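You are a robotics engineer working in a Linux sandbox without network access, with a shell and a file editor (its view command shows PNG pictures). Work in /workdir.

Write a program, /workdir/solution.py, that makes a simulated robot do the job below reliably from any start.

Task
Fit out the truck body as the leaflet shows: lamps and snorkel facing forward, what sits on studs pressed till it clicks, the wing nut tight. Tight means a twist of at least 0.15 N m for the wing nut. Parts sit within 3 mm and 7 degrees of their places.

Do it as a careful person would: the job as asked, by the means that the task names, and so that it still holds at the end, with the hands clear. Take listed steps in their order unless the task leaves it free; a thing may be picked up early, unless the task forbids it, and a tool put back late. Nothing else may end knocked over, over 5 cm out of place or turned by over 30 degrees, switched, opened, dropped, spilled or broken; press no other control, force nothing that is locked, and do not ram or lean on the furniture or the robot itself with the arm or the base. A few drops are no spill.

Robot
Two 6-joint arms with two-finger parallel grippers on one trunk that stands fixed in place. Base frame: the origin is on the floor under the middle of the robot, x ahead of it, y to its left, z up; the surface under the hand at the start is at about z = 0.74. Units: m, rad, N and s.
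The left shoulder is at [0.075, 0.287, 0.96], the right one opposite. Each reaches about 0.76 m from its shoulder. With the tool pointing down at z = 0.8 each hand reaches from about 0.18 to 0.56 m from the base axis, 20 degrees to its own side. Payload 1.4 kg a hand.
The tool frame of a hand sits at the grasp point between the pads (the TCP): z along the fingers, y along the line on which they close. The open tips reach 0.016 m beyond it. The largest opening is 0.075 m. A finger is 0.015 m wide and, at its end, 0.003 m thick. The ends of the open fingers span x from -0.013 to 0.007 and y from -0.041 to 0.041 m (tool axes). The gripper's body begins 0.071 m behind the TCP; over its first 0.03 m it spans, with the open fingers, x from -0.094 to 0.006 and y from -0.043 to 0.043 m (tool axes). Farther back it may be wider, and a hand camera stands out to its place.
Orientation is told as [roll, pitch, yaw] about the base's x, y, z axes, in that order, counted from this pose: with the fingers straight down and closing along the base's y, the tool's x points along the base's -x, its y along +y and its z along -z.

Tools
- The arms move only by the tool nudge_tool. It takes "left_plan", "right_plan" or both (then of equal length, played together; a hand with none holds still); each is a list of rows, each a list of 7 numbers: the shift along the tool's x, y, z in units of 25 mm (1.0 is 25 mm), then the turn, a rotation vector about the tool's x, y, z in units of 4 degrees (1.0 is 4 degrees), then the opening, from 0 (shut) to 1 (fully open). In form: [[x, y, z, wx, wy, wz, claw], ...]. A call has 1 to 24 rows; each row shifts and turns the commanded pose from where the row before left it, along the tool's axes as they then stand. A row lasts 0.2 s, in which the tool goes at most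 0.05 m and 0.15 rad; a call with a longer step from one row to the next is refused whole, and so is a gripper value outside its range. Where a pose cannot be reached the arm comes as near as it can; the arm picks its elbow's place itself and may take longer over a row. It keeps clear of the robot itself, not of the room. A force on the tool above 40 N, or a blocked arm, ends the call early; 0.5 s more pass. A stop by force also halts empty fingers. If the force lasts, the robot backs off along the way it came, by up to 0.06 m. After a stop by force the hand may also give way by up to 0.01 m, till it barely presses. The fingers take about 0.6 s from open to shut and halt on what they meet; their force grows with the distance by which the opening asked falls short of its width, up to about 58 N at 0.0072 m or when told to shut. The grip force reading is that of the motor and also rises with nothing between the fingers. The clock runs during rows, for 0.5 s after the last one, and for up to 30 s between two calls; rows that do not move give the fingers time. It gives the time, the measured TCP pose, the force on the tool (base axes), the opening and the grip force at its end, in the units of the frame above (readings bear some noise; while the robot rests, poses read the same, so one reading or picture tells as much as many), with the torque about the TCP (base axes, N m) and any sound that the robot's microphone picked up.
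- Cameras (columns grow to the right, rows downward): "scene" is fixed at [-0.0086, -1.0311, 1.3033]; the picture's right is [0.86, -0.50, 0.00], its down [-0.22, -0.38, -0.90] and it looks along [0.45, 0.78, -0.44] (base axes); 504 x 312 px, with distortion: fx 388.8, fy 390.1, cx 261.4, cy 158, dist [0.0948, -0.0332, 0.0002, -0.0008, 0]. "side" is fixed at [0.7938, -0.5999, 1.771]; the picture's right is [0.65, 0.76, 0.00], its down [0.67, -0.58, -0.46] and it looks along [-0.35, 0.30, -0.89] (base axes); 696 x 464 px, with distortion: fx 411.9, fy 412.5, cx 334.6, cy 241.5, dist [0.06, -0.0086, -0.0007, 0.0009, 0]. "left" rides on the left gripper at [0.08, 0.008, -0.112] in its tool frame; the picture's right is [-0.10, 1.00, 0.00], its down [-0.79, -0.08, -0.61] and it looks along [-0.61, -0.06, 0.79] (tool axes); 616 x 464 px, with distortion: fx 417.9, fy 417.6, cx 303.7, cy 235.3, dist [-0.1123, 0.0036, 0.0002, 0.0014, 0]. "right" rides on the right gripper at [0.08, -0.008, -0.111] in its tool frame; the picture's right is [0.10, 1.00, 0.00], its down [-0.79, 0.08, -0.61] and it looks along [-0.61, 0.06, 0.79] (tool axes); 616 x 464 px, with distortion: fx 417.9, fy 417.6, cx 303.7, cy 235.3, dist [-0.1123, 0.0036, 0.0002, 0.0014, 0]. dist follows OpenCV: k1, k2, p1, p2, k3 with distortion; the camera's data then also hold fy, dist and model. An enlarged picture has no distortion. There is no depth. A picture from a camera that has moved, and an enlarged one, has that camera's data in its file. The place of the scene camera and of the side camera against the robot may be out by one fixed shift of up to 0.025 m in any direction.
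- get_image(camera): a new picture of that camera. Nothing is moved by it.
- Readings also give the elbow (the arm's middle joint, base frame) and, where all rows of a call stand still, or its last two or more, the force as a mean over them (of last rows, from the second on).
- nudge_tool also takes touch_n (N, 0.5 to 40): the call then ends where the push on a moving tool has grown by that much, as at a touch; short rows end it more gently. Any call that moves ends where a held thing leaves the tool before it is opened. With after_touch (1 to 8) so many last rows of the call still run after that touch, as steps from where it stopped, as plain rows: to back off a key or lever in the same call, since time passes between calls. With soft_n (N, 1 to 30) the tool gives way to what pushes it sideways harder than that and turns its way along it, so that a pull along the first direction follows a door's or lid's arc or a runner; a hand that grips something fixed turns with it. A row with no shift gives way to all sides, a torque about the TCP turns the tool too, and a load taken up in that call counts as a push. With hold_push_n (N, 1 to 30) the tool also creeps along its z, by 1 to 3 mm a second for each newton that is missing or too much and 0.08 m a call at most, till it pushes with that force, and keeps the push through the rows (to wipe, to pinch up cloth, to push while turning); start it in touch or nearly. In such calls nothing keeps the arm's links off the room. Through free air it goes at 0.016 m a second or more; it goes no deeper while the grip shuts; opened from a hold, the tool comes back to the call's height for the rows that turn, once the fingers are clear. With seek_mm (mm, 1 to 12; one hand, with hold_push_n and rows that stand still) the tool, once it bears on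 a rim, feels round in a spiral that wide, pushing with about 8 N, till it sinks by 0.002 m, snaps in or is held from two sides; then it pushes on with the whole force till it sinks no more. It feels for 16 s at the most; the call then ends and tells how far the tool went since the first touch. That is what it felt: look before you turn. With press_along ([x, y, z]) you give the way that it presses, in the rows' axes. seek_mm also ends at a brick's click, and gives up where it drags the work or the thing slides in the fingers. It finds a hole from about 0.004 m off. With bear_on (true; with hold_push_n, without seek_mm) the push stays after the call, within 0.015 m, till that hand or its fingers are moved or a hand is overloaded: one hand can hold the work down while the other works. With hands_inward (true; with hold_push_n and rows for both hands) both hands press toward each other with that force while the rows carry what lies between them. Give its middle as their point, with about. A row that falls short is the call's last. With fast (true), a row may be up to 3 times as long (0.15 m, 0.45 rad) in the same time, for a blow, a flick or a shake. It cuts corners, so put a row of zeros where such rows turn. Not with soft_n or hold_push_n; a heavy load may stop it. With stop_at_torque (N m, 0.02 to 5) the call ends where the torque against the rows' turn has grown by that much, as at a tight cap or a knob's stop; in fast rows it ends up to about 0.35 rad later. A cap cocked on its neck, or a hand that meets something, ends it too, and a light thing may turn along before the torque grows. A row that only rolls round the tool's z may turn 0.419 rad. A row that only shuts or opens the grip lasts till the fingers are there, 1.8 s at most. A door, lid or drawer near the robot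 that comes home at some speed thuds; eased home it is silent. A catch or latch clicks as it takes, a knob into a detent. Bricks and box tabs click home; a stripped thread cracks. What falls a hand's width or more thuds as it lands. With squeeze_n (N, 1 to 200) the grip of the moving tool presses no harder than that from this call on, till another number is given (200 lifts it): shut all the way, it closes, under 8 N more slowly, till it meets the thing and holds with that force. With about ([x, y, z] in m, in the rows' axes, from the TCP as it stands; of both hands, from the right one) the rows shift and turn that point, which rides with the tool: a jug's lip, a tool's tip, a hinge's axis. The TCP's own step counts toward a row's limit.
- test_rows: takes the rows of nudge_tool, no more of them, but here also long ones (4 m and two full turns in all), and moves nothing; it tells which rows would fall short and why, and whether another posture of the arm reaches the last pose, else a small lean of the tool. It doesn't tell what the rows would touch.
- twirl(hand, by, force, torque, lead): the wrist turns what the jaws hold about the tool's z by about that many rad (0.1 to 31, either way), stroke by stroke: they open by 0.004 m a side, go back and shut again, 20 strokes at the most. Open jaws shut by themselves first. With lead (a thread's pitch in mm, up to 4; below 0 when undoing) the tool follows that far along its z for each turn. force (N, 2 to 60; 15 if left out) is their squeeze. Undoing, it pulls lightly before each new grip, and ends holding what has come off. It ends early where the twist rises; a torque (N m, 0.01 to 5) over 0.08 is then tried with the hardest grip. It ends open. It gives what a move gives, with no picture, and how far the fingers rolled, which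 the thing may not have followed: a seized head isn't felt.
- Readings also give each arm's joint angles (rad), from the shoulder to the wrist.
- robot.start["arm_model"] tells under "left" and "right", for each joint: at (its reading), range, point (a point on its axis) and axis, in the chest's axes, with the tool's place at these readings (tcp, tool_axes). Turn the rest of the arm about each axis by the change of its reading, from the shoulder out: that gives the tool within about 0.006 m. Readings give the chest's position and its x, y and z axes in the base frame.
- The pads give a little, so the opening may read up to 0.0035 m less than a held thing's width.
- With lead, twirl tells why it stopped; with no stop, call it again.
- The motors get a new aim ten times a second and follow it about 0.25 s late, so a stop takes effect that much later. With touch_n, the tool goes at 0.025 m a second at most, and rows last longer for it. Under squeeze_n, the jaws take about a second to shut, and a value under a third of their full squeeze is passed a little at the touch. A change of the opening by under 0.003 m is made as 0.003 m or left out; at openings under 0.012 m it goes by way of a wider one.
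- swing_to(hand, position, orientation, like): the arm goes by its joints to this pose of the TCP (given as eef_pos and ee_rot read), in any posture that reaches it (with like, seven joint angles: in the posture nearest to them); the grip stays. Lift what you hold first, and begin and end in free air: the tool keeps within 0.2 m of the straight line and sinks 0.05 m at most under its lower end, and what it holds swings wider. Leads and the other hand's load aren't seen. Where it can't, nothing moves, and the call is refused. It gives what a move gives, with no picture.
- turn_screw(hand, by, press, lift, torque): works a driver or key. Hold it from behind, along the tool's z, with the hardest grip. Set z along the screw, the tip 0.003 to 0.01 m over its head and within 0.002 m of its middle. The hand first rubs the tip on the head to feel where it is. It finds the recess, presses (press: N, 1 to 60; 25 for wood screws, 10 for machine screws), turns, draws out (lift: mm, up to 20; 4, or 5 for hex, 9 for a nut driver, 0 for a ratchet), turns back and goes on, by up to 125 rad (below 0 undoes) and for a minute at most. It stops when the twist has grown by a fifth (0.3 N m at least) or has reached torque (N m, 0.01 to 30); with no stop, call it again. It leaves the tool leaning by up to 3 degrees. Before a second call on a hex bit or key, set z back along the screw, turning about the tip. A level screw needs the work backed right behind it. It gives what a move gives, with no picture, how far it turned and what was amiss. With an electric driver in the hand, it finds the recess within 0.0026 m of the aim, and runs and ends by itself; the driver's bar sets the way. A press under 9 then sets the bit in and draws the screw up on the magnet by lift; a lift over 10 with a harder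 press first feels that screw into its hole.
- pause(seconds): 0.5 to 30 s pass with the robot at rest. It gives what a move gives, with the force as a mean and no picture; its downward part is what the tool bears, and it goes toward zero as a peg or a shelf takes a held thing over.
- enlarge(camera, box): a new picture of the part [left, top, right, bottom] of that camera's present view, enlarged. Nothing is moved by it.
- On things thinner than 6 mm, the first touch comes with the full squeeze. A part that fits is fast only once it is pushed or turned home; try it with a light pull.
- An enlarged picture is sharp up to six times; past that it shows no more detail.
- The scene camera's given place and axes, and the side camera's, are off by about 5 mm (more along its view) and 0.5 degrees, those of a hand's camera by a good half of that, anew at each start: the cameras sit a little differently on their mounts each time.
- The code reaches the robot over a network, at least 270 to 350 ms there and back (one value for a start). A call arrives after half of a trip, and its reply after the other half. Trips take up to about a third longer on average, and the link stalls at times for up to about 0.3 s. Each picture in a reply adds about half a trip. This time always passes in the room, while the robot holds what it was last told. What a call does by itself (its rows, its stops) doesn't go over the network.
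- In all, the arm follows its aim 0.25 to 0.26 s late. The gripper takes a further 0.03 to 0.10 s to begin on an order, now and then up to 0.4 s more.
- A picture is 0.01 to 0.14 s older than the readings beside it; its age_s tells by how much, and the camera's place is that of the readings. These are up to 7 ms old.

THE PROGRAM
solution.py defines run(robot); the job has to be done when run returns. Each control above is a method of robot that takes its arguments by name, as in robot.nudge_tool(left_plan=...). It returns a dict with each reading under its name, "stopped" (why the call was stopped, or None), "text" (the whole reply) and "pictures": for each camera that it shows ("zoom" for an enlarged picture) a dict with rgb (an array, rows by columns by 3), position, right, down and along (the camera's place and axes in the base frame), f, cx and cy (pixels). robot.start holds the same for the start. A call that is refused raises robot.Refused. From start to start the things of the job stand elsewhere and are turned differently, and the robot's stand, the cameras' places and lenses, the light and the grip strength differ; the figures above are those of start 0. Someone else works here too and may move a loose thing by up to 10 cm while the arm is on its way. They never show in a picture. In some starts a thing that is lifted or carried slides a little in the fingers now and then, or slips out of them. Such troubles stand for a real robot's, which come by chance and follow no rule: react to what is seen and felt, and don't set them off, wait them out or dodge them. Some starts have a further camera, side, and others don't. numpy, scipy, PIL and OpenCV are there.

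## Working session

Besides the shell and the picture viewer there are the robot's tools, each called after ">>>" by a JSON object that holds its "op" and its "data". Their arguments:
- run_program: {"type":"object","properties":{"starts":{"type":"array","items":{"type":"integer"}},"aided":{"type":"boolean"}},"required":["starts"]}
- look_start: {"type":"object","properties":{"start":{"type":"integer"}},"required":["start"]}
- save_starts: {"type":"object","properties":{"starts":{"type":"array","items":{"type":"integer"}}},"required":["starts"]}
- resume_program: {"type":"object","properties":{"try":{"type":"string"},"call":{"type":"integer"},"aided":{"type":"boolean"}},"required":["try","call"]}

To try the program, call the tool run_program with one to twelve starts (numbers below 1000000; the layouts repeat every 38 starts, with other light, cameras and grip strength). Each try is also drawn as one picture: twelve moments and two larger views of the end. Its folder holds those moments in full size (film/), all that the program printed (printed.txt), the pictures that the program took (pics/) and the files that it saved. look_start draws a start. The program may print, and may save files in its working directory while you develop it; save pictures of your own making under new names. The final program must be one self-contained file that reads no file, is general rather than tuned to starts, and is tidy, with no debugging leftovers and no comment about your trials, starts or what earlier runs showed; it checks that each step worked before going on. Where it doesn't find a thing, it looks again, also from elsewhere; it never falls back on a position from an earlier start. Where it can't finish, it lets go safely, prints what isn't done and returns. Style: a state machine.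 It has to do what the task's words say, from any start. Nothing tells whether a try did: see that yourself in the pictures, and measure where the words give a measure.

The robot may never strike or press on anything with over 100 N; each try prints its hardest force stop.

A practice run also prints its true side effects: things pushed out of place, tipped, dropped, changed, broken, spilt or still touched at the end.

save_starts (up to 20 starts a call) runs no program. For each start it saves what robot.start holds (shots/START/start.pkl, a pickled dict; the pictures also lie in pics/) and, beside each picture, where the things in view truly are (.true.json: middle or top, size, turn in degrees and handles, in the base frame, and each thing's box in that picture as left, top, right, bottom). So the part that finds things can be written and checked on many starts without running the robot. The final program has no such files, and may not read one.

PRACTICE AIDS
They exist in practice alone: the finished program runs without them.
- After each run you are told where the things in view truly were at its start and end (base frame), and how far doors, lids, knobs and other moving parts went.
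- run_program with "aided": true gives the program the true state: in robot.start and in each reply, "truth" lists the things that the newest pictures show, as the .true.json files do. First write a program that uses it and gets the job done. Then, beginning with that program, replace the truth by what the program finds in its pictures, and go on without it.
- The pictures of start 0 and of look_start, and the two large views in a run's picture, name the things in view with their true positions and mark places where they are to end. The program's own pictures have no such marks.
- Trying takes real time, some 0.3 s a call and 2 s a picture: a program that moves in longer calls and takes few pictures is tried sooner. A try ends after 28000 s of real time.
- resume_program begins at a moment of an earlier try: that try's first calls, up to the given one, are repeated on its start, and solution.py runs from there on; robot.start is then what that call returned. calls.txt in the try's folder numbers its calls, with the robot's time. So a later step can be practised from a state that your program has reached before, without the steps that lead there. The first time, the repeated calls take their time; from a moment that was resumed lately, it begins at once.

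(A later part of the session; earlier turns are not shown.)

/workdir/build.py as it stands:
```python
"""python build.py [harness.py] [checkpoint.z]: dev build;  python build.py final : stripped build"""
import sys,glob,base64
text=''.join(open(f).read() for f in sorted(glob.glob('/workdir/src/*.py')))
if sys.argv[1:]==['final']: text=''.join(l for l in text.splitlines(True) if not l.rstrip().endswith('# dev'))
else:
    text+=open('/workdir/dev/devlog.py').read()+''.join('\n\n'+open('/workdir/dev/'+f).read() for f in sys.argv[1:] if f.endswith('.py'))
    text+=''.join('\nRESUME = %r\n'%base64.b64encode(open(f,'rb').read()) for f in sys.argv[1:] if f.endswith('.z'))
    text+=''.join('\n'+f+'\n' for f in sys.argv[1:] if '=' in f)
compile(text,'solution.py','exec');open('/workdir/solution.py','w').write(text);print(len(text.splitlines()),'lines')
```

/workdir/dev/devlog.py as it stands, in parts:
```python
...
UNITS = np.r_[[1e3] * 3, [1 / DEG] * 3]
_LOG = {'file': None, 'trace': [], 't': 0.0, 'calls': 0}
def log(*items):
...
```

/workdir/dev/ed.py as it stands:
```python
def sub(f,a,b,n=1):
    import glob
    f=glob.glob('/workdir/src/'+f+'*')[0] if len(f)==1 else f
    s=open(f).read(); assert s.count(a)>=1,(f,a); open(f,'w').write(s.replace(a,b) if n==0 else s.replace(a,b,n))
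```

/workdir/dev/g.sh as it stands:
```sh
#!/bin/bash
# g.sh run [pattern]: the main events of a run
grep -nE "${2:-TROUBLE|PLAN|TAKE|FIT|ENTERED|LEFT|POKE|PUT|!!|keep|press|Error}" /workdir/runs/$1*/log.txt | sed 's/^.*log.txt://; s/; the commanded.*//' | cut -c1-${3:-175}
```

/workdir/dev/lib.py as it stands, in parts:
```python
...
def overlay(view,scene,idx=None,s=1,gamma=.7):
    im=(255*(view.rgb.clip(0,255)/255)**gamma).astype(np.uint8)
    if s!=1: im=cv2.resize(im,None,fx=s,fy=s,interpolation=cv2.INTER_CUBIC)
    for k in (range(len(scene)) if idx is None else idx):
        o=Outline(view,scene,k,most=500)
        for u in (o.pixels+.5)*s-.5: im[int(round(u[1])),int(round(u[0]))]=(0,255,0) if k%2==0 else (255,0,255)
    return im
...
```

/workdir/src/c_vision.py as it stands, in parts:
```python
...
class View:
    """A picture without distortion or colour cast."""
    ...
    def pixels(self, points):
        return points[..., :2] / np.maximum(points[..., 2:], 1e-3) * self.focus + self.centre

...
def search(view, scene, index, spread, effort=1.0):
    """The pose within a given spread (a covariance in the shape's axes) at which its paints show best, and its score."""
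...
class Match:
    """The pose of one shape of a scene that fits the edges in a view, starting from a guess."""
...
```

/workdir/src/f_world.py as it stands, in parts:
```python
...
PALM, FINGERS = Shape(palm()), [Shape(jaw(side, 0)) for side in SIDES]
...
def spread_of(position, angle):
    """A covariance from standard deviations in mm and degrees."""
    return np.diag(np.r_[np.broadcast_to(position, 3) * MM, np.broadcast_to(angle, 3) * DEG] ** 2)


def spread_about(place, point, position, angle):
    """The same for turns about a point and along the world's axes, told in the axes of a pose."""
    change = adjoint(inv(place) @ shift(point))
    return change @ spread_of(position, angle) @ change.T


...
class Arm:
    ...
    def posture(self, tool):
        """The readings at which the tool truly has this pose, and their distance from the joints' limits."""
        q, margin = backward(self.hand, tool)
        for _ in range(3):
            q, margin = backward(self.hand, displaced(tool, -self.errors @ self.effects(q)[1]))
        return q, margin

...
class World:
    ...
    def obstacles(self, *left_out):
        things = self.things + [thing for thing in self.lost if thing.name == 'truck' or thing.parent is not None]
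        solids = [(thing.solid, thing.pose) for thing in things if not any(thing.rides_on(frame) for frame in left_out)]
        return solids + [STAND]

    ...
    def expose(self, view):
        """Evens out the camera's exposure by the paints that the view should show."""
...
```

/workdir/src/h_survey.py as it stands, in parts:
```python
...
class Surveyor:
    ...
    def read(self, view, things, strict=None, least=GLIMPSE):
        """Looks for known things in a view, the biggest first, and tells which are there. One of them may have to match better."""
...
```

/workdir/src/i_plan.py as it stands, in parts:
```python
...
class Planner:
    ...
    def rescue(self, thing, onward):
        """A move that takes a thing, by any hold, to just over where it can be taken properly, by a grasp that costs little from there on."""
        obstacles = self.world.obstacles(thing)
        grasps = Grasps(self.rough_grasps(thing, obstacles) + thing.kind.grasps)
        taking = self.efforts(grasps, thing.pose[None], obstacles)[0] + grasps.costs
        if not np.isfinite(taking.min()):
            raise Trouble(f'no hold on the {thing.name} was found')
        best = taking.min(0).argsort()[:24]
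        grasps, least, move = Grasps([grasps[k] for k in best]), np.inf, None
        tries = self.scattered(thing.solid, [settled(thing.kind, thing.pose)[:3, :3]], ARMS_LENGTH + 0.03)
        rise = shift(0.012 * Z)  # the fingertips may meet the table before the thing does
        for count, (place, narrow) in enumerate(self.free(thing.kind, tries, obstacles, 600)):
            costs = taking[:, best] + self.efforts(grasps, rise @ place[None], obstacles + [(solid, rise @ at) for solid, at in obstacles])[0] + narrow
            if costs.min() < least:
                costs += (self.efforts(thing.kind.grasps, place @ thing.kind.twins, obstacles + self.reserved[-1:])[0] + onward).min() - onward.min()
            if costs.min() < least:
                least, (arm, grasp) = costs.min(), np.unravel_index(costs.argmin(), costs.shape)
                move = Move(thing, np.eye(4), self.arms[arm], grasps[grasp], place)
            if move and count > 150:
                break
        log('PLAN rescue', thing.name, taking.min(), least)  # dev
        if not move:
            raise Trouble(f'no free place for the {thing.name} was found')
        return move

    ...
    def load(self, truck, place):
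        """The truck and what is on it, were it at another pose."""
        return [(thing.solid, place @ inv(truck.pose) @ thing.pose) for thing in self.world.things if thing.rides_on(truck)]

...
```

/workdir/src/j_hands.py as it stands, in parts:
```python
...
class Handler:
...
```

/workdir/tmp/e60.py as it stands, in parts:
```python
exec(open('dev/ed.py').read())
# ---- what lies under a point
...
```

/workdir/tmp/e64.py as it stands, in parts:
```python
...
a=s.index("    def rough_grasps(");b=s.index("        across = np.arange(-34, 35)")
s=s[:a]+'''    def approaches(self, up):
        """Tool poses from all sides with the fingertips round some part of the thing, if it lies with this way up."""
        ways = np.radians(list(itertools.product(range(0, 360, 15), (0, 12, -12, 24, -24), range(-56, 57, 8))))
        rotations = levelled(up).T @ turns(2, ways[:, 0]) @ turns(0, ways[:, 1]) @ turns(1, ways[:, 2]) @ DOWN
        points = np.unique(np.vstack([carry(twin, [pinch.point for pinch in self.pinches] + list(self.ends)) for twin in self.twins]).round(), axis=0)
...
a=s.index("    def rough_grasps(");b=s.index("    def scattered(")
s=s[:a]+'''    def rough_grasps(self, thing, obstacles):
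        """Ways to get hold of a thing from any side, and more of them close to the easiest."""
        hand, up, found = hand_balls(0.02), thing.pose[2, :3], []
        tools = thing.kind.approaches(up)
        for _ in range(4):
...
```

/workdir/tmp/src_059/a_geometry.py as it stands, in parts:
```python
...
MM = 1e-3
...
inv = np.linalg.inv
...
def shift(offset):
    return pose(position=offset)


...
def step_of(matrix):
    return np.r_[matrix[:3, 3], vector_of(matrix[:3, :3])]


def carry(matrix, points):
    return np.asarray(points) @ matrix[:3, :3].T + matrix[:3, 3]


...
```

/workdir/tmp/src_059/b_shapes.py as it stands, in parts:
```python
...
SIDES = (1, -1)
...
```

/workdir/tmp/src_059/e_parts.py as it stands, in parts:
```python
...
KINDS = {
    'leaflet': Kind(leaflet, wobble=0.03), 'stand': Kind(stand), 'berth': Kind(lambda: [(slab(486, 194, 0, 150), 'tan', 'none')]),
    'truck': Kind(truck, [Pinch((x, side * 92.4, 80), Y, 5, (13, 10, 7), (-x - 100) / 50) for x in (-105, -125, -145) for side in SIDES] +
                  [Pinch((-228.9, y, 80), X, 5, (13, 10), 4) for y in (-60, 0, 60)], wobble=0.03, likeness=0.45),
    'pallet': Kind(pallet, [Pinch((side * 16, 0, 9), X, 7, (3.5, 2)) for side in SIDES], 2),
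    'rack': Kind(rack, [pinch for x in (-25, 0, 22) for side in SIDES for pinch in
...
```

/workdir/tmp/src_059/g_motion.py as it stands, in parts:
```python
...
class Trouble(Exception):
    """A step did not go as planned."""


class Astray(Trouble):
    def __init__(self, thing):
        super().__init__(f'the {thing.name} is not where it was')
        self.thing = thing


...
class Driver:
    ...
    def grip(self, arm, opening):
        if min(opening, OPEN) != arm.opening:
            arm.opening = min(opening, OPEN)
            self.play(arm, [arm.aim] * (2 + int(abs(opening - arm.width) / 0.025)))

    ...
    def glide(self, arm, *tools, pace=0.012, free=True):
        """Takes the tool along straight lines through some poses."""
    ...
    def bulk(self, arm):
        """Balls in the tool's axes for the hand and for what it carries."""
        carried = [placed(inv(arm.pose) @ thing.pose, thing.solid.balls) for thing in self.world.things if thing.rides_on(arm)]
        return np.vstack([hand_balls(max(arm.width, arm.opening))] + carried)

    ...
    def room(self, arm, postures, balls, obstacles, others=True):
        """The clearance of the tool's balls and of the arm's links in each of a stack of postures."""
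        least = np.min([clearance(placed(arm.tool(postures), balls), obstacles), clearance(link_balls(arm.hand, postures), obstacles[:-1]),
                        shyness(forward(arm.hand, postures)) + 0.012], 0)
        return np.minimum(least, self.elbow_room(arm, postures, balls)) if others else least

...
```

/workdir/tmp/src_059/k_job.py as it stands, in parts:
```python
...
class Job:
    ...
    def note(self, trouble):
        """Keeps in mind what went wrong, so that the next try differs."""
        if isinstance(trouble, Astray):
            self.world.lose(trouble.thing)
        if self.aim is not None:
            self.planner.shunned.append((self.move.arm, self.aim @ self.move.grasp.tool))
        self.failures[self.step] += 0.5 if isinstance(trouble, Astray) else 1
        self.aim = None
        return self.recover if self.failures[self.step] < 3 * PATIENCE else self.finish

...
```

```bash
cd /workdir && cat > tmp/e61.py <<'E'
exec(open('dev/ed.py').read())
sub('g','''    """A step did not go as planned."""
''','''    """A step did not go as planned, perhaps because some thing does not lie as it seems to."""

    def __init__(self, text, thing=None):
        super().__init__(text)
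        self.thing = thing
''')
sub('g','''        super().__init__(f'the {thing.name} is not where it was')
        self.thing = thing
''','''        super().__init__(f'the {thing.name} is not where it was', thing)
''')
sub('i','''raise Trouble(f'no hold on the {thing.name} was found')''','''raise Trouble(f'no hold on the {thing.name} was found', thing)''')
sub('i','''        if not move:
            raise Trouble(f'no free place for the {thing.name} was found')''','''        if not move:
            raise Trouble(f'no free place for the {thing.name} was found', thing)''')
sub('k','''        if isinstance(trouble, Astray):
            self.world.lose''','''        if isinstance(trouble, Astray) or trouble.thing and self.failures[self.step] % 3 >= 2:
            self.world.lose''')
E
python tmp/e61.py; cat > dev/h_drop.py <<'E'
_approach = Handler.approach
_DROPPED = collections.Counter()


def approach(self, arm, base, seat):
    _approach(self, arm, base, seat)
    job, thing = _LOG['job'], arm.held
    random = np.random.default_rng(int(time.time() * 1000))
    if _DROPPED[job.step] or random.uniform() > globals().get('DROPS', {}).get(thing.name, globals().get('DROP', 0)):
        _DROPPED[job.step] += 1
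        return
    _DROPPED[job.step] += 1
    truck = job.truck
    for _ in range(20):
        tool = shift(np.r_[random.normal(0, 0.025, 2), random.uniform(0, 0.03)]) @ arm.pose
        q, margin = arm.posture(tool)
        if margin > 0.03 and self.driver.room(arm, np.linspace(arm.q, q, 6), self.driver.bulk(arm), self.world.obstacles(arm)).min() > 0.012:
            self.driver.glide(arm, tool, free=False)
            break
    log('DROP', thing.name, (inv(truck.pose) @ thing.pose)[:3, 3] / MM)
    self.driver.grip(arm, arm.width + 0.02)
    self.driver.glide(arm, shift(0.03 * Z) @ arm.pose, free=False)
    self.driver.grip(arm, 0)
    raise Trouble('dropped')


Handler.approach = approach
E
ls runs/059_start83/j0*.z | head -20; grep -n "== keep" runs/059_start83/log.txt | head -14 | cut -c1-60
```

```text
runs/059_start83/j0051_0.z
runs/059_start83/j0076_0.z
runs/059_start83/j0103_0.z
runs/059_start83/j0131_0.z
runs/059_start83/j0164_0.z
runs/059_start83/j0195_0.z
runs/059_start83/j0226_0.z
runs/059_start83/j0253_0.z
runs/059_start83/j0281_0.z
runs/059_start83/j0309_0.z
runs/059_start83/j0352_0.z
runs/059_start83/j0431_0.z
runs/059_start83/j0502_0.z
runs/059_start83/j0530_0.z
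runs/059_start83/j0552_0.z
runs/059_start83/j0611_0.z
runs/059_start83/j0674_0.z
runs/059_start83/j0728_0.z
runs/059_start83/j0744_0.z
runs/059_start83/j0778_1.z
189:  94.2 == keep 51 0  wall 235 cpu 60 span [-0.20 -0.65 0
235: 159.6 == keep 76 0  wall 277 cpu 70 span [-0.20 -0.65 0
280: 213.2 == keep 103 0  wall 300 cpu 73 span [-0.20 -0.65 
322: 268.2 == keep 131 0  wall 321 cpu 76 span [-0.20 -0.65 
363: 347.9 == keep 164 0  wall 353 cpu 81 span [-0.20 -0.65 
408: 423.9 == keep 195 0  wall 381 cpu 84 span [-0.20 -0.65 
452: 490.4 == keep 226 0  wall 403 cpu 86 span [-0.20 -0.65 
489: 550.8 == keep 253 0  wall 427 cpu 90 span [-0.20 -0.65 
528: 615.6 == keep 281 0  wall 455 cpu 94 span [-0.20 -0.65 
564: 675.9 == keep 309 0  wall 478 cpu 98 span [-0.20 -0.65 
631: 759.0 == keep 352 0  wall 520 cpu 105 span [-0.20 -0.65
766: 898.9 == keep 431 0  wall 584 cpu 115 span [-0.20 -0.65
975:1084.2 == keep 502 0  wall 744 cpu 188 span [-0.20 -0.65
1018:1147.1 == keep 530 0  wall 770 cpu 193 span [-0.20 -0.6
```

```bash
cd /workdir && export OMP_NUM_THREADS=1 && python build.py >/dev/null && cat dev/lib.py | head -20 && cat > tmp/t40.py <<'E'
exec(open('/workdir/dev/lib.py').read())
import sys,glob,pickle,time
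n=0
for f in sorted(glob.glob(sys.argv[1])):
    d=pickle.load(open(f,'rb'))
    held=[k for k,t in enumerate(d['things']) if t[3]=='held']
    if not held or not d['hand']: continue
    k=held[0]; name=d['things'][k][1]
    view=View({**d['pic'],'rgb':cv2.imdecode(d['pic']['rgb'],1)},d['gain'])
    eye=d['C']@d['rel']
    scene=[(KINDS[t[1]].solid,t[2]) for t in d['things']]
    for h,(tool,w) in d['arms'].items():
        scene+=[(PALM,tool)]+[(s,tool@shift(side*Y*w/2)) for s,side in zip(FINGERS,SIDES)]
    scene=[(s,inv(eye)@p) for s,p in scene]
    class W: pass
    w=W(); w.things=d['things']; w.scene=lambda e:scene
    view.camera=W(); view.camera.pose=d['C']; view.offset=d['rel']
    World.expose(w,view)
    spread=spread_of(0.5,0.6)
    m=Match(view,scene,k,spread)
    n+=1
    if m.quality>0.72 or m.length<min(1.2*scene[k][0].radius,0.1): continue
    t0=time.process_time()
    slide=spread_about(d['things'][k][2],d['arms'][d['hand']][0][:3,3],2,6)
    o=Match(view,scene,k,spread+slide,search(view,scene,k,spread+slide)[0])
    flag=o.quality>max(m.quality+0.1,0.6) and o.length>0.8*m.length
    if flag or len(sys.argv)>2: print(f[5:],name,'%.2f %.2f'%(m.quality,o.quality),'%.0f %.0f'%(m.length/MM,o.length/MM),'s %.1f'%o.surprise,(step_of(inv(m.place)@o.place)*UNITS).round(1),'SLID'*bool(flag),'%.2fs'%(time.process_time()-t0))
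print(n)
E
python tmp/t40.py 'runs/059_start83/v1[34]*.pk' all
```

```text
import glob,sys,pickle,types,time
sys.path.insert(0,'/workdir/dev')
def source(upto='z'):
    return ''.join(open(f).read() for f in sorted(glob.glob('/workdir/src/*.py')) if f.split('/')[-1][0]<=upto)
for _f in sorted(glob.glob('/workdir/src/*.py')): exec(compile(open(_f).read(),_f,'exec'))
exec(open('/workdir/dev/devlog.py').read())
from util import *
np.set_printoptions(precision=2,suppress=True,linewidth=200)
def overlay(view,scene,idx=None,s=1,gamma=.7):
    im=(255*(view.rgb.clip(0,255)/255)**gamma).astype(np.uint8)
    if s!=1: im=cv2.resize(im,None,fx=s,fy=s,interpolation=cv2.INTER_CUBIC)
    for k in (range(len(scene)) if idx is None else idx):
        o=Outline(view,scene,k,most=500)
        for u in (o.pixels+.5)*s-.5: im[int(round(u[1])),int(round(u[0]))]=(0,255,0) if k%2==0 else (255,0,255)
    return im
LOG=_LOG
059_start83/v138_817_right.pk rack 0.64 0.75 390 383 s 0.1 [-0.6  0.6  2.5  1.2  2.2 -0.3] SLID 0.21s
059_start83/v139_820_right.pk rack 0.63 0.75 391 397 s 0.1 [-0.8  0.4  2.2  1.   2.3 -0.1] SLID 0.20s
059_start83/v140_837_right.pk rack 0.55 0.76 437 410 s 1.3 [ 0.7  2.6  8.1  6.1  1.  -0.2] SLID 0.22s
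059_start83/v141_840_right.pk rack 0.51 0.76 397 382 s 1.5 [ 1.1  2.1  8.2  6.3  1.5 -1.2] SLID 0.22s
059_start83/v142_843_right.pk rack 0.52 0.75 415 391 s 1.4 [ 1.3  2.   8.3  6.   1.4 -1.2] SLID 0.22s
059_start83/v143_856_right.pk rack 0.51 0.76 413 372 s 4.4 [ 1.7  4.2 15.9 11.   2.4 -0.7] SLID 0.19s
059_start83/v144_859_right.pk rack 0.48 0.68 402 391 s 4.3 [ 0.3  4.3 17.3 12.3  0.4 -0.7] SLID 0.19s
059_start83/v145_862_right.pk rack 0.44 0.67 399 387 s 4.1 [ 0.7  4.3 17.3 11.4  0.7 -0.7] SLID 0.16s
059_start83/v146_862_right.pk rack 0.42 0.76 402 372 s 4.3 [ 0.8  4.1 15.5 12.   2.8 -1.1] SLID 0.14s
059_start83/v147_862_right.pk rack 0.58 0.76 376 374 s 30.8 [ 4.9  2.7  9.6 -0.8 -5.6  1.5] SLID 0.15s
059_start83/v148_873_right.pk rack 0.62 0.78 430 407 s 38.5 [ 5.8  3.8 11.9 -0.9 -6.9  1.8] SLID 0.14s
059_start83/v149_885_right.pk rack 0.59 0.60 438 467 s 5.2 [ 0.3  1.1  3.6 -0.4 -3.2  0.8]  0.16s
15
```

```bash
cd /workdir && export OMP_NUM_THREADS=1 && (python tmp/t40.py 'runs/059_start[79]*/v*.pk' > tmp/o1.txt & python tmp/t40.py 'runs/059_start[18][16]*/v*.pk' > tmp/o2.txt; wait); cat tmp/o1.txt tmp/o2.txt | cut -c1-150
```

```text
059_start77/v155_988_right.pk lamp 0.66 0.78 95 112 s 3.7 [ 1.5  3.5  0.6 11.2 -2.6 -0.4] SLID 0.13s
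059_start77/v156_1003_right.pk lamp 0.64 0.79 92 109 s 4.2 [ 1.2  3.5  0.6 11.  -2.1 -0.6] SLID 0.07s
059_start77/v157_1003_right.pk lamp 0.65 0.80 90 109 s 3.6 [ 1.8  3.   0.9  9.9 -2.  -0.4] SLID 0.12s
059_start77/v203_1331_right.pk board 0.72 0.83 247 236 s 1.0 [ 1.9  0.1  0.7  0.   1.5 -0.2] SLID 0.11s
059_start77/v205_1336_right.pk board 0.68 0.79 252 240 s 1.4 [ 2.   0.1  0.9 -0.3  1.4 -0.1] SLID 0.12s
059_start78/v122_640_left.pk lamp 0.61 0.85 87 82 s 6.5 [-0.9  3.5  1.6 12.7 -0.1  0.3] SLID 0.08s
059_start78/v123_648_left.pk lamp 0.62 0.86 77 76 s 5.2 [-0.4  3.7  0.9 12.   0.4  0.2] SLID 0.07s
059_start78/v124_648_left.pk lamp 0.59 0.84 80 78 s 5.4 [-1.   3.4  1.6 12.4  0.2  0.7] SLID 0.10s
059_start78/v136_764_left.pk lamp 0.69 0.79 61 62 s 4.2 [-0.2  3.5  0.7 11.1 -0.3  1.1] SLID 0.07s
059_start78/v248_1545_right.pk board 0.18 0.85 170 158 s 8.5 [ 1.6  8.4  1.   0.8 -1.5 11.6] SLID 0.09s
059_start90/v226_1290_left.pk lamp 0.21 0.77 96 84 s 2.0 [ 1.3  2.5  2.2  1.  -0.9 -0.3] SLID 0.13s
059_start95/v092_487_left.pk board 0.71 0.82 265 260 s 1.0 [-1.8  0.1  0.5  0.5 -1.6  0.2] SLID 0.09s
059_start95/v186_1147_right.pk lamp 0.28 0.76 144 136 s 2.1 [ 0.3 -0.1  2.7 -0.6  2.5  0.7] SLID 0.06s
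059_start95/v356_2306_left.pk nut 0.32 0.86 86 73 s 17.5 [ -0.6  -1.9   4.6 -19.3 -11.1  -7.5] SLID 0.05s
581
059_start113/v350_2187_right.pk winch 0.55 0.76 245 239 s 1.3 [-0.9 -0.2  1.8  2.  -1.7  1.5] SLID 0.19s
059_start113/v437_2775_left.pk extinguisher 0.39 0.72 81 98 s 1.8 [-3.  -0.6 -0.2 -0.8  0.8 -3.3] SLID 0.11s
059_start113/v456_2903_left.pk nut 0.58 0.81 87 75 s 3.0 [-0.2 -2.2 -2.2  3.   2.1 -6.5] SLID 0.06s
059_start163/v054_279_left.pk lamp 0.51 0.80 109 111 s 1.6 [ 0.6 -0.1  1.9 -1.3 -0.   1.4] SLID 0.09s
059_start163/v216_1445_right.pk board 0.68 0.81 255 245 s 1.3 [-1.9 -0.   0.8  0.2 -1.3 -0.1] SLID 0.12s
059_start163/v217_1445_right.pk board 0.68 0.81 253 244 s 1.4 [-1.9  0.   0.8  0.4 -1.3 -0. ] SLID 0.11s
059_start163/v219_1455_right.pk board 0.68 0.80 266 254 s 1.0 [-1.9 -0.   0.9  0.3 -1.2 -0.1] SLID 0.09s
059_start163/v246_1658_left.pk snorkel 0.67 0.88 102 112 s 2.2 [ 0.1  0.4  2.6  0.7  0.  -0. ] SLID 0.07s
059_start163/v273_1877_left.pk winch 0.41 0.69 224 236 s 1.4 [-1.3 -1.   1.7 -1.8 -0.4  1.2] SLID 0.21s
059_start163/v315_2196_left.pk bull bar 0.70 0.81 205 186 s 1.1 [-0.2  2.6  3.3  3.1 -1.   0.7] SLID 0.22s
059_start81/v125_671_left.pk rack 0.48 0.73 369 372 s 1.2 [-0.6  3.4 -6.   5.4  0.1  0.3] SLID 0.29s
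059_start81/v126_671_left.pk rack 0.44 0.77 541 535 s 1.1 [-0.7  2.9 -6.6  4.8  0.   0.3] SLID 0.32s
059_start81/v185_1111_left.pk lamp 0.47 0.66 45 51 s 4.8 [ 0.1  0.7 -0.5 -2.  -7.2 -1.9] SLID 0.13s
059_start81/v186_1111_left.pk lamp 0.56 0.76 49 42 s 1.3 [-1.4  2.2 -0.   1.  -0.5 -0.6] SLID 0.08s
059_start81/v190_1152_left.pk lamp 0.56 0.80 90 90 s 9.0 [-1.1  2.   2.7  7.4  7.3 -0.1] SLID 0.07s
059_start81/v191_1152_left.pk lamp 0.60 0.82 92 96 s 7.0 [-0.1  0.6  1.8  7.8  3.2 -1.1] SLID 0.10s
059_start81/v345_2291_left.pk water can 0.44 0.82 179 177 s 2.3 [-0.1  2.9  0.1  0.1 -0.9  0.1] SLID 0.07s
059_start81/v369_2486_left.pk fuel can 0.31 0.63 111 108 s 1.7 [ 1.4  1.2  1.5 -0.2  0.2 -0.7] SLID 0.07s
059_start81/v370_2486_left.pk fuel can 0.33 0.62 111 108 s 1.7 [ 1.5  1.   1.6 -0.3 -0.1 -0.8] SLID 0.08s
059_start81/v420_2892_left.pk fuel can 0.35 0.66 115 122 s 4.2 [ 2.7  2.3  2.8  0.7 -0.9 -0.2] SLID 0.11s
059_start81/v421_2892_left.pk fuel can 0.35 0.65 102 120 s 5.7 [ 3.3  3.   3.3  1.3 -1.   0.2] SLID 0.10s
059_start81/v423_2899_left.pk fuel can 0.27 0.68 116 110 s 7.1 [-2.2 -3.5 -4.  -0.3  0.1 -0.9] SLID 0.12s
059_start81/v424_2899_left.pk fuel can 0.26 0.69 115 111 s 7.1 [-2.3 -3.3 -4.   0.1  0.1 -1. ] SLID 0.11s
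059_start81/v427_2922_left.pk fuel can 0.29 0.70 133 137 s 4.6 [-2.5 -0.5 -3.9  1.5  1.6 -0.3] SLID 0.09s
059_start81/v428_2922_left.pk fuel can 0.25 0.68 134 136 s 4.6 [-2.1 -1.8 -4.  -0.2  0.7  0.1] SLID 0.13s
059_start81/v430_2927_left.pk fuel can 0.36 0.66 137 133 s 4.1 [ 2.5  1.9  3.1  0.2 -1.8 -0.1] SLID 0.10s
059_start81/v431_2927_left.pk fuel can 0.35 0.65 133 132 s 4.0 [ 2.4  1.9  3.5  0.5 -1.  -0.3] SLID 0.10s
528
```

```bash
cd /workdir && export OMP_NUM_THREADS=1 && python - <<'E'
s=open('tmp/t40.py').read()
s=s.replace("for f in sorted(glob.glob(sys.argv[1])):","ims=[]\nfor f in sys.argv[1:]:").replace("print(n)","""rows=[np.hstack(ims[i:i+4]) for i in range(0,len(ims),4)]
cv2.imwrite('tmp/a.png',np.vstack(rows)[...,::-1])""")
s=s.replace("    if flag or len","""    for mm in (m,o):
        sc=list(scene); sc[k]=(scene[k][0],mm.place); im=overlay(view,sc,[k],2,.5); c=(view.pixels(carry(m.place,scene[k][0].middle))*2).astype(int); r=int(min(460,2.6*scene[k][0].radius*view.focus[0]/carry(m.place,scene[k][0].middle)[2]))
        c=c.clip(r,np.array(im.shape[1::-1])-r); ims.append(cv2.resize(im[c[1]-r:c[1]+r,c[0]-r:c[0]+r],(400,400),interpolation=cv2.INTER_AREA if r>200 else cv2.INTER_NEAREST))
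    if flag or len""")
open('tmp/t41.py','w').write(s)
E
rm -f tmp/a.png; python tmp/t41.py runs/059_start78/v122*.pk runs/059_start77/v155*.pk runs/059_start163/v216*.pk runs/059_start81/v427*.pk runs/059_start81/v190*.pk runs/059_start163/v315*.pk >/dev/null
```

```text
(no output)
```

View /workdir/tmp/a.png

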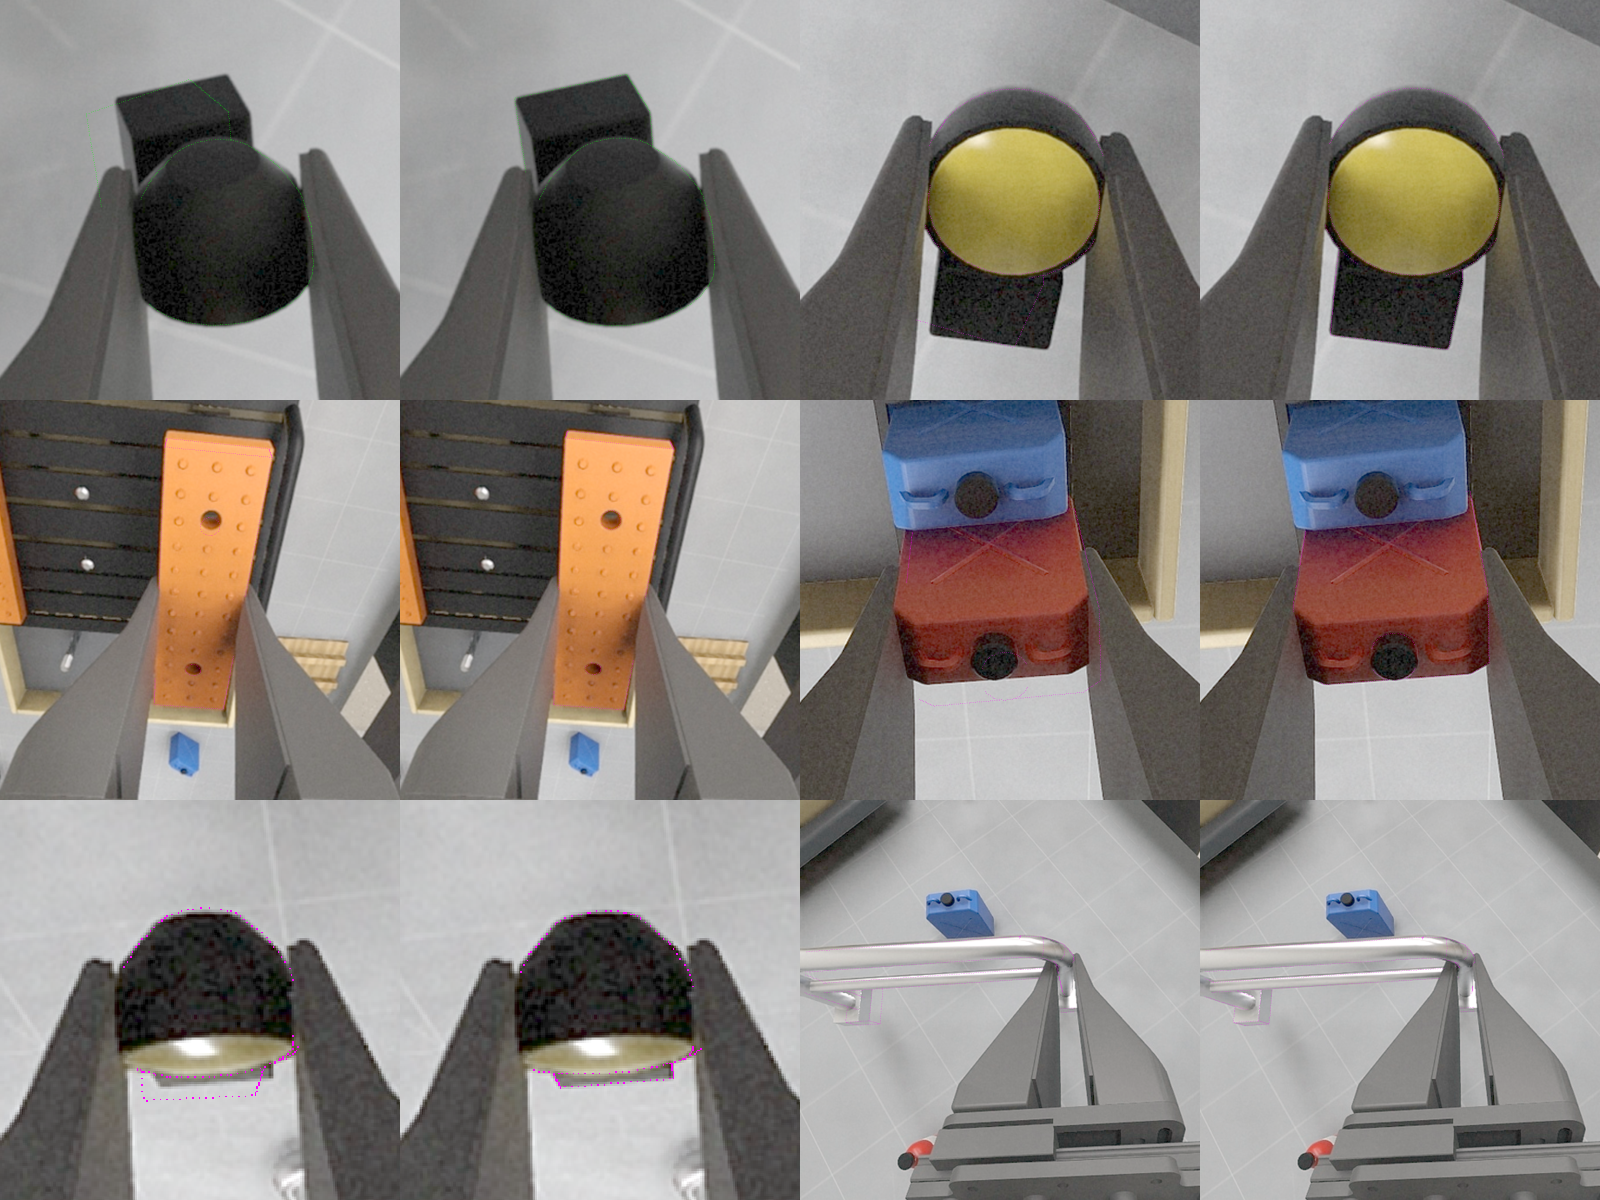

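```bash
cd /workdir && python build.py h_drop.py runs/059_start83/j0352_0.z 'DROP=1' 'FAILS=9' 'WALL=12' 'UNTIL=4'
```

```text
3435 lines
```

>>> {"op": "resume_program", "data": {"try": "059_start83", "call": 352, "aided": true}}

```text
start 83: the program ran to its end; ended at 2154 s after 616 calls; force stops 0; side effects: none; picture: runs/060_start83/film.png
truly, at the start (base frame, m): truck body middle [0.564, -0.01, 0.818], turned -94.0 degrees; fuel can middle [0.434, 0.487, 0.763], turned 64.0 degrees; water can middle [0.428, 0.372, 0.763], turned 143.0 degrees; model extinguisher middle [0.321, -0.008, 0.763], turned 125.0 degrees; spare tyre middle [0.653, 0.332, 0.757], turned 148.0 degrees; roof rack middle [0.541, -0.412, 0.756], turned 179.0 degrees; spot lamp middle [0.252, 0.037, 0.747], turned 178.0 degrees; spot lamp middle [0.298, -0.298, 0.747], turned 46.0 degrees; spot lamp middle [0.287, -0.229, 0.747], turned -137.0 degrees; spot lamp middle [0.285, -0.075, 0.747], turned -128.0 degrees; recovery board middle [0.359, 0.132, 0.756], turned -73.0 degrees; recovery board middle [0.407, 0.146, 0.756], turned -73.0 degrees; cargo case middle [0.375, -0.205, 0.754], turned -165.0 degrees; snorkel middle [0.435, -0.095, 0.748], turned -107.0 degrees; winch middle [0.397, -0.391, 0.751], turned -149.0 degrees; bull bar middle [0.272, -0.508, 0.748], turned -118.0 degrees
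truly, at the end (base frame, m): truck body middle [0.385, 0.082, 0.818], turned -94.0 degrees; fuel can middle [0.434, 0.487, 0.763], turned 64.0 degrees; water can middle [0.428, 0.372, 0.763], turned 143.0 degrees; spare tyre middle [0.653, 0.332, 0.757], turned 148.0 degrees; roof rack middle [0.385, 0.089, 0.906], turned -94.0 degrees; spot lamp middle [0.439, 0.026, 0.916], turned -94.0 degrees; spot lamp middle [0.384, 0.051, 0.916], turned -94.0 degrees; spot lamp middle [0.401, 0.029, 0.916], turned -95.0 degrees; spot lamp middle [0.363, 0.031, 0.916], turned -94.0 degrees; recovery board middle [0.306, 0.448, 0.744], turned -63.0 degrees; recovery board middle [0.506, 0.396, 0.744], turned -44.0 degrees; cargo case middle [0.297, 0.554, 0.754], turned -87.0 degrees; snorkel middle [0.377, -0.3, 0.775], turned 141.0 degrees; winch middle [0.397, -0.391, 0.751], turned -149.0 degrees; bull bar middle [0.27, -0.506, 0.748], turned -117.0 degrees; cool box middle [0.376, 0.543, 0.758], turned -73.0 degrees
t 2152.8 cpu 207 pics 213 fitted 4 failures 5
```

```bash
cd /workdir && dev/g.sh 060_start83 'TROUBLE|TAKE|FIT|LEFT|DROP|SLID|identify|PUT|BERTH|scan' 170 | head -90
```

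```text
2:   0.0 BERTH [0.38 0.08] [0.38 0.08] []
4:   0.0 TAKE rack right (0, -76.8, 29.3) [0 1 0] lean 15.38 q [-0.08 0.93 1.29 0.67 1.52 -0.10]
28: 791.5 FIT rack right lean 15.28 q [0.99 0.72 1.07 1.12 1.41 -0.53]
39: 819.6 DROP rack [12.66 -2.39 213]
40: 824.3 TROUBLE fit dropped
41: 824.3 scan right [0.81 0.11 1.40 1.28 1.55 -0.74] 32.07 100.80 ['rack']
49: 829.8   identify right ('rack', 'tyre', 'snorkel') [0.38 0.05 0.90] rack q 0.82 l 2.09 shown 0.92 room 0.55 [0.38 0.07 0.91]
54: 829.8 BERTH [0.38 0.08] [0.38 0.08] []
56: 829.8 TAKE rack right (0, 76.8, 29.3) [0 0.71 0.71] lean 52.14 q [0.86 0.46 1.77 0.02 1.73 -0.99]
83: 859.3 FIT rack right lean 52.53 q [0.88 0.53 1.68 0.03 1.74 -0.97]
118: 885.7 LEFT rack True False [0.69 -1.10 2.32 0.13 -0.23 -0.09] TRUE [3.4, 1.2, -0.3] c [0.385, 0.089, 0.907] yaw -94.0 tilt 0 z [0.891, 0.923]
141: 931.5 LEFT rack True True [0.17 -0.61 4.19 -0.18 0.57 0.21] TRUE [3.5, 1.4, -4.1] c [0.385, 0.089, 0.906] yaw -94.0 tilt 0 z [0.89, 0.922]
144: 931.5 TAKE lamp left (0, 0, 18.6) [1 0 0] lean 15.02 q [0.48 0.63 1.89 0.58 1.84 1.39]
171: 960.2 FIT lamp left lean 14.23 q [-0.63 0.76 0.95 1.23 1.45 -0.59]
181: 977.1 DROP lamp [45.57 55.74 194]
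182: 982.0 TROUBLE fit dropped
183: 982.0 scan left [-0.57 0.09 1.36 1.22 1.54 1.75] 38.30 100.90 ['lamp']
192: 992.2   identify left ('lamp',) [0.44 0.07 0.92] lamp q 0.72 l 1.53 shown 1.00 room 1.77 [0.44 0.07 0.91]
197: 992.2 BERTH [0.38 0.08] [0.38 0.08] []
199: 992.2 TAKE lamp right (2.5, 0, 18.6) [0 0.97 -0.26] lean 22.54 q [0.12 0.50 2.39 0.42 1.90 -1.22]
220:1027.6 FIT lamp right lean 67.17 q [0.41 0.53 1.69 0.20 0.51 -0.52]
253:1067.1 LEFT lamp True True [0.45 -0.18 0.13 -0.55 -0.32 0.26] TRUE [4.1, 1.6, -0.3] c [0.439, 0.026, 0.916] yaw -94.0 tilt 0 z [0.901, 0.93]
256:1067.1 TAKE lamp right (2.5, 0, 18.6) [0 1 0] lean 0.22 q [0.09 0.40 2.34 0.41 1.54 -0.62]
278:1093.9 PUT lamp [0.49 -0.35 0.75] lean 1.51
291:1123.9 TAKE lamp right (2.5, 0, 18.6) [0 1 0] lean 37.57 q [0.26 0.95 1.63 0.61 2.19 -1.56]
311:1156.6 PUT lamp [0.29 -0.46 0.74] lean 53.37
323:1185.4 TAKE lamp right (2.5, 0, 18.6) [0 0.97 0.26] lean 16.68 q [-0.57 0.56 2.04 0.71 1.80 0.99]
343:1211.8 FIT lamp right lean 17.18 q [0.85 0.66 1.15 1.06 1.63 -0.71]
358:1244.8 DROP lamp [33.73 2.96 209]
359:1250.0 TROUBLE fit dropped
360:1250.0 scan left [-0.70 -0.39 1.69 1.32 1.72 -1.02] 39.09 100.81 ['lamp']
371:1260.3   identify left ['lamp'] [0.46 0.22 0.81] lamp q 0.46 l 1.69 shown 0.94 room -0.98 [0.46 0.22 0.81]
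374:1260.3   identify left ['lamp'] [0.58 -0.72 0.75] lamp q 0.30 l 2.21 shown 1.00 room 40.00 [0.57 -0.70 0.75]
379:1260.3   identify left ['lamp'] [0.31 0.22 0.75] lamp q 0.24 l 1.41 shown 0.76 room 6.00 [0.31 0.21 0.75]
382:1260.3 scan right [0.75 0.01 1.59 1.37 1.52 0.11] 15.67 67.59 ['lamp']
395:1276.7   identify right ['lamp'] [0.20 0.14 0.75] lamp q 0.44 l 1.12 shown 1.00 room 40.00 [0.20 0.12 0.75]
398:1276.7   identify right ['lamp'] [0.33 0.02 0.84] lamp q 0.52 l 1.85 shown 0.48 room -12.14 [0.34 0.02 0.84]
401:1276.7   identify right ['lamp'] [0.31 0.22 0.81] lamp q 0.65 l 1.19 shown 0.98 room -0.44 [0.29 0.22 0.81]
404:1276.7 scan right [1.11 0.31 1.31 1.42 1.51 1.35] 21.39 70.35 ['lamp']
417:1301.7   identify right ['lamp'] [0.31 0.25 0.75] lamp q 0.49 l 1.90 shown 0.76 room 0.91 [0.32 0.25 0.75]
422:1301.7 scan right [-0.46 -0.33 1.75 1.40 1.47 1.01] 9.56 52.17 ['lamp']
427:1318.8 scan left [0.72 -0.11 1.58 1.36 1.52 1.66] 8.12 44.05 ['lamp']
441:1328.0 scan left [-0.41 0.75 0.76 1.31 1.56 1.05] 9.61 37.15 ['lamp']
454:1337.7 scan left [-0.90 0.34 0.99 1.42 1.56 0.78] 5.10 28.98 ['lamp']
463:1346.1   identify left ['lamp'] [0.53 -0.71 0.75] lamp q 0.29 l 1.20 shown 1.00 room 40.00 [0.53 -0.71 0.75]
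466:1346.1 scan left [0.03 -0.31 1.76 1.38 1.56 0.29] 4.77 24.64 ['lamp']
480:1355.7   identify left ['lamp'] [0.45 0.18 0.81] lamp q 0.39 l 1.69 shown 1.00 room 0.16 [0.45 0.18 0.81]
483:1355.7   identify left ['lamp'] [0.31 0.20 0.75] lamp q 0.37 l 1.42 shown 0.62 room -4.99 [0.31 0.19 0.75]
486:1355.7   identify left ['lamp'] [0.56 -0.20 0.75] lamp q 0.57 l 1.94 shown 0.80 room 40.00 [0.56 -0.20 0.75]
489:1355.7 scan right [-0.60 -0.35 1.90 1.23 1.47 1.03] 3.22 20.59 ['lamp']
493:1369.0 scan right [-0.33 -0.22 1.85 1.44 1.54 0.18] 2.82 17.85 ['lamp']
502:1375.3   identify right ['lamp'] [0.38 -0.14 0.79] lamp q 0.52 l 0.29 shown 0.64 room -5.93 [0.39 -0.13 0.79]
505:1375.3   identify right ['lamp'] [0.37 -0.16 0.75] lamp q 0.62 l 1.36 shown 0.44 room 1.03 [0.36 -0.15 0.75]
508:1375.3   identify right ['lamp'] [0.20 -0.44 0.75] lamp q 0.54 l 1.68 shown 1.00 room 16.33 [0.19 -0.43 0.75]
511:1375.3   identify right ['lamp'] [0.44 -0.84 0.75] lamp q 0.31 l -0.33 shown 1.00 room 40.00 [0.45 -0.84 0.75]
514:1375.3 scan right [0.30 -0.13 1.94 1.16 1.55 -0.58] 16.87 31.54 ['lamp']
525:1393.5   identify right ['lamp'] [0.19 -0.16 0.75] lamp q 0.50 l 1.62 shown 1.00 room 40.00 [0.20 -0.18 0.75]
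528:1393.5   identify right ['lamp'] [0.34 0.02 0.84] lamp q 0.52 l 1.98 shown 1.00 room 1.72 [0.33 0.00 0.85]
533:1393.5   identify right ['lamp'] [0.35 -0.13 0.79] lamp q 0.46 l 0.07 shown 0.84 room -3.34 [0.35 -0.13 0.79]
536:1393.5   identify right ['lamp'] [0.33 -0.16 0.75] lamp q 0.47 l 0.84 shown 0.54 room 0.66 [0.34 -0.15 0.75]
539:1393.5 scan right [0.42 0.29 1.36 1.30 1.55 -1.73] 5.32 17.20 ['lamp']
558:1412.4 BERTH [0.38 0.08] [0.38 0.08] ['lamp']
560:1412.4 TAKE lamp right (2, 0, 14.3) [0 0 1] lean 44.86 q [0.83 0.54 1.52 0.39 1.91 0.46]
585:1452.1 PUT lamp [0.42 -0.47 0.75] lean 42.21
599:1476.5 TAKE lamp right (2.5, 0, 18.6) [0 1 0] lean 0.27 q [0.35 0.44 2.28 0.44 1.54 -0.33]
619:1505.9 PUT lamp [0.44 -0.21 0.75] lean 0.98
633:1529.6 TAKE lamp right (2.5, 0, 18.6) [0 1 0] lean 37.52 q [-0.17 1.06 1.42 0.95 0.94 1.07]
654:1554.9 PUT lamp [0.48 -0.39 0.74] lean 53.16
668:1579.2 TAKE lamp right (0, 0, 18.6) [1 0 0] lean 22.51 q [-0.15 0.74 1.70 0.48 1.86 0.85]
688:1607.9 FIT lamp right lean 22.67 q [0.79 0.68 1.11 1.09 1.83 0.79]
722:1641.2 LEFT lamp True True [-0.35 -0.59 1.00 -0.17 0.15 -0.72] TRUE [2.2, 1.6, -0.5] c [0.401, 0.029, 0.916] yaw -95.0 tilt 0 z [0.901, 0.93]
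725:1641.2 TAKE lamp right (2.5, 0, 18.6) [0 1 0] lean 7.61 q [-0.40 0.83 1.53 0.66 1.50 -0.43]
746:1675.4    SLID
750:1675.4 PUT lamp [0.43 -0.49 0.75] lean 9.63
751:1675.4 TROUBLE put_down the right arm cannot reach there
752:1675.4 PUT lamp [0.30 -0.36 0.75] lean 9.63
764:1699.0 scan left [-0.52 -0.18 1.65 1.26 1.62 -0.23] 34.12 100.82 ['lamp']
775:1705.0   identify left ['lamp'] [0.38 0.16 0.86] lamp q 0.77 l 2.01 shown 0.26 room -12.60 [0.38 0.16 0.86]
778:1705.0 scan right [0.63 0.26 1.21 1.08 1.59 -1.88] 17.09 71.81 ['lamp']
790:1718.5 scan left [-0.58 -0.22 2.00 1.33 1.60 0.18] 13.41 57.29 ['lamp']
802:1724.1   identify left ['lamp'] [0.20 -0.06 0.75] lamp q 0.57 l 1.85 shown 1.00 room 40.00 [0.20 -0.05 0.75]
805:1724.1   identify left ['lamp'] [0.31 0.23 0.75] lamp q 0.20 l 1.34 shown 0.76 room 10.00 [0.31 0.22 0.75]
808:1724.1   identify left ['lamp'] [0.19 -0.27 0.75] lamp q 0.27 l 0.64 shown 1.00 room 40.00 [0.19 -0.27 0.75]
811:1724.1   identify left ['lamp'] [0.29 -0.09 0.75] lamp q 0.34 l 1.74 shown 0.72 room -0.08 [0.29 -0.11 0.75]
814:1724.1 scan left [-0.91 0.11 1.32 1.18 1.53 1.58] 8.86 45.89 ['lamp']
824:1758.4   identify left ['lamp'] [0.61 -0.73 0.75] lamp q 0.16 l 0.75 shown 1.00 room 40.00 [0.61 -0.71 0.75]
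827:1758.4 scan left [-0.50 0.22 1.31 1.26 1.56 1.82] 6.50 38.36 ['lamp']
838:1765.6   identify left ['lamp'] [0.46 0.18 0.81] lamp q 0.38 l 1.81 shown 0.96 room -0.08 [0.47 0.18 0.82]
841:1765.6   identify left ['lamp'] [0.39 0.16 0.85] lamp q 0.82 l 2.14 shown 0.18 room -14.32 [0.39 0.16 0.85]
844:1765.6   identify left ['lamp'] [0.31 0.21 0.81] lamp q 0.61 l 1.03 shown 0.40 room -2.18 [0.30 0.19 0.81]
```

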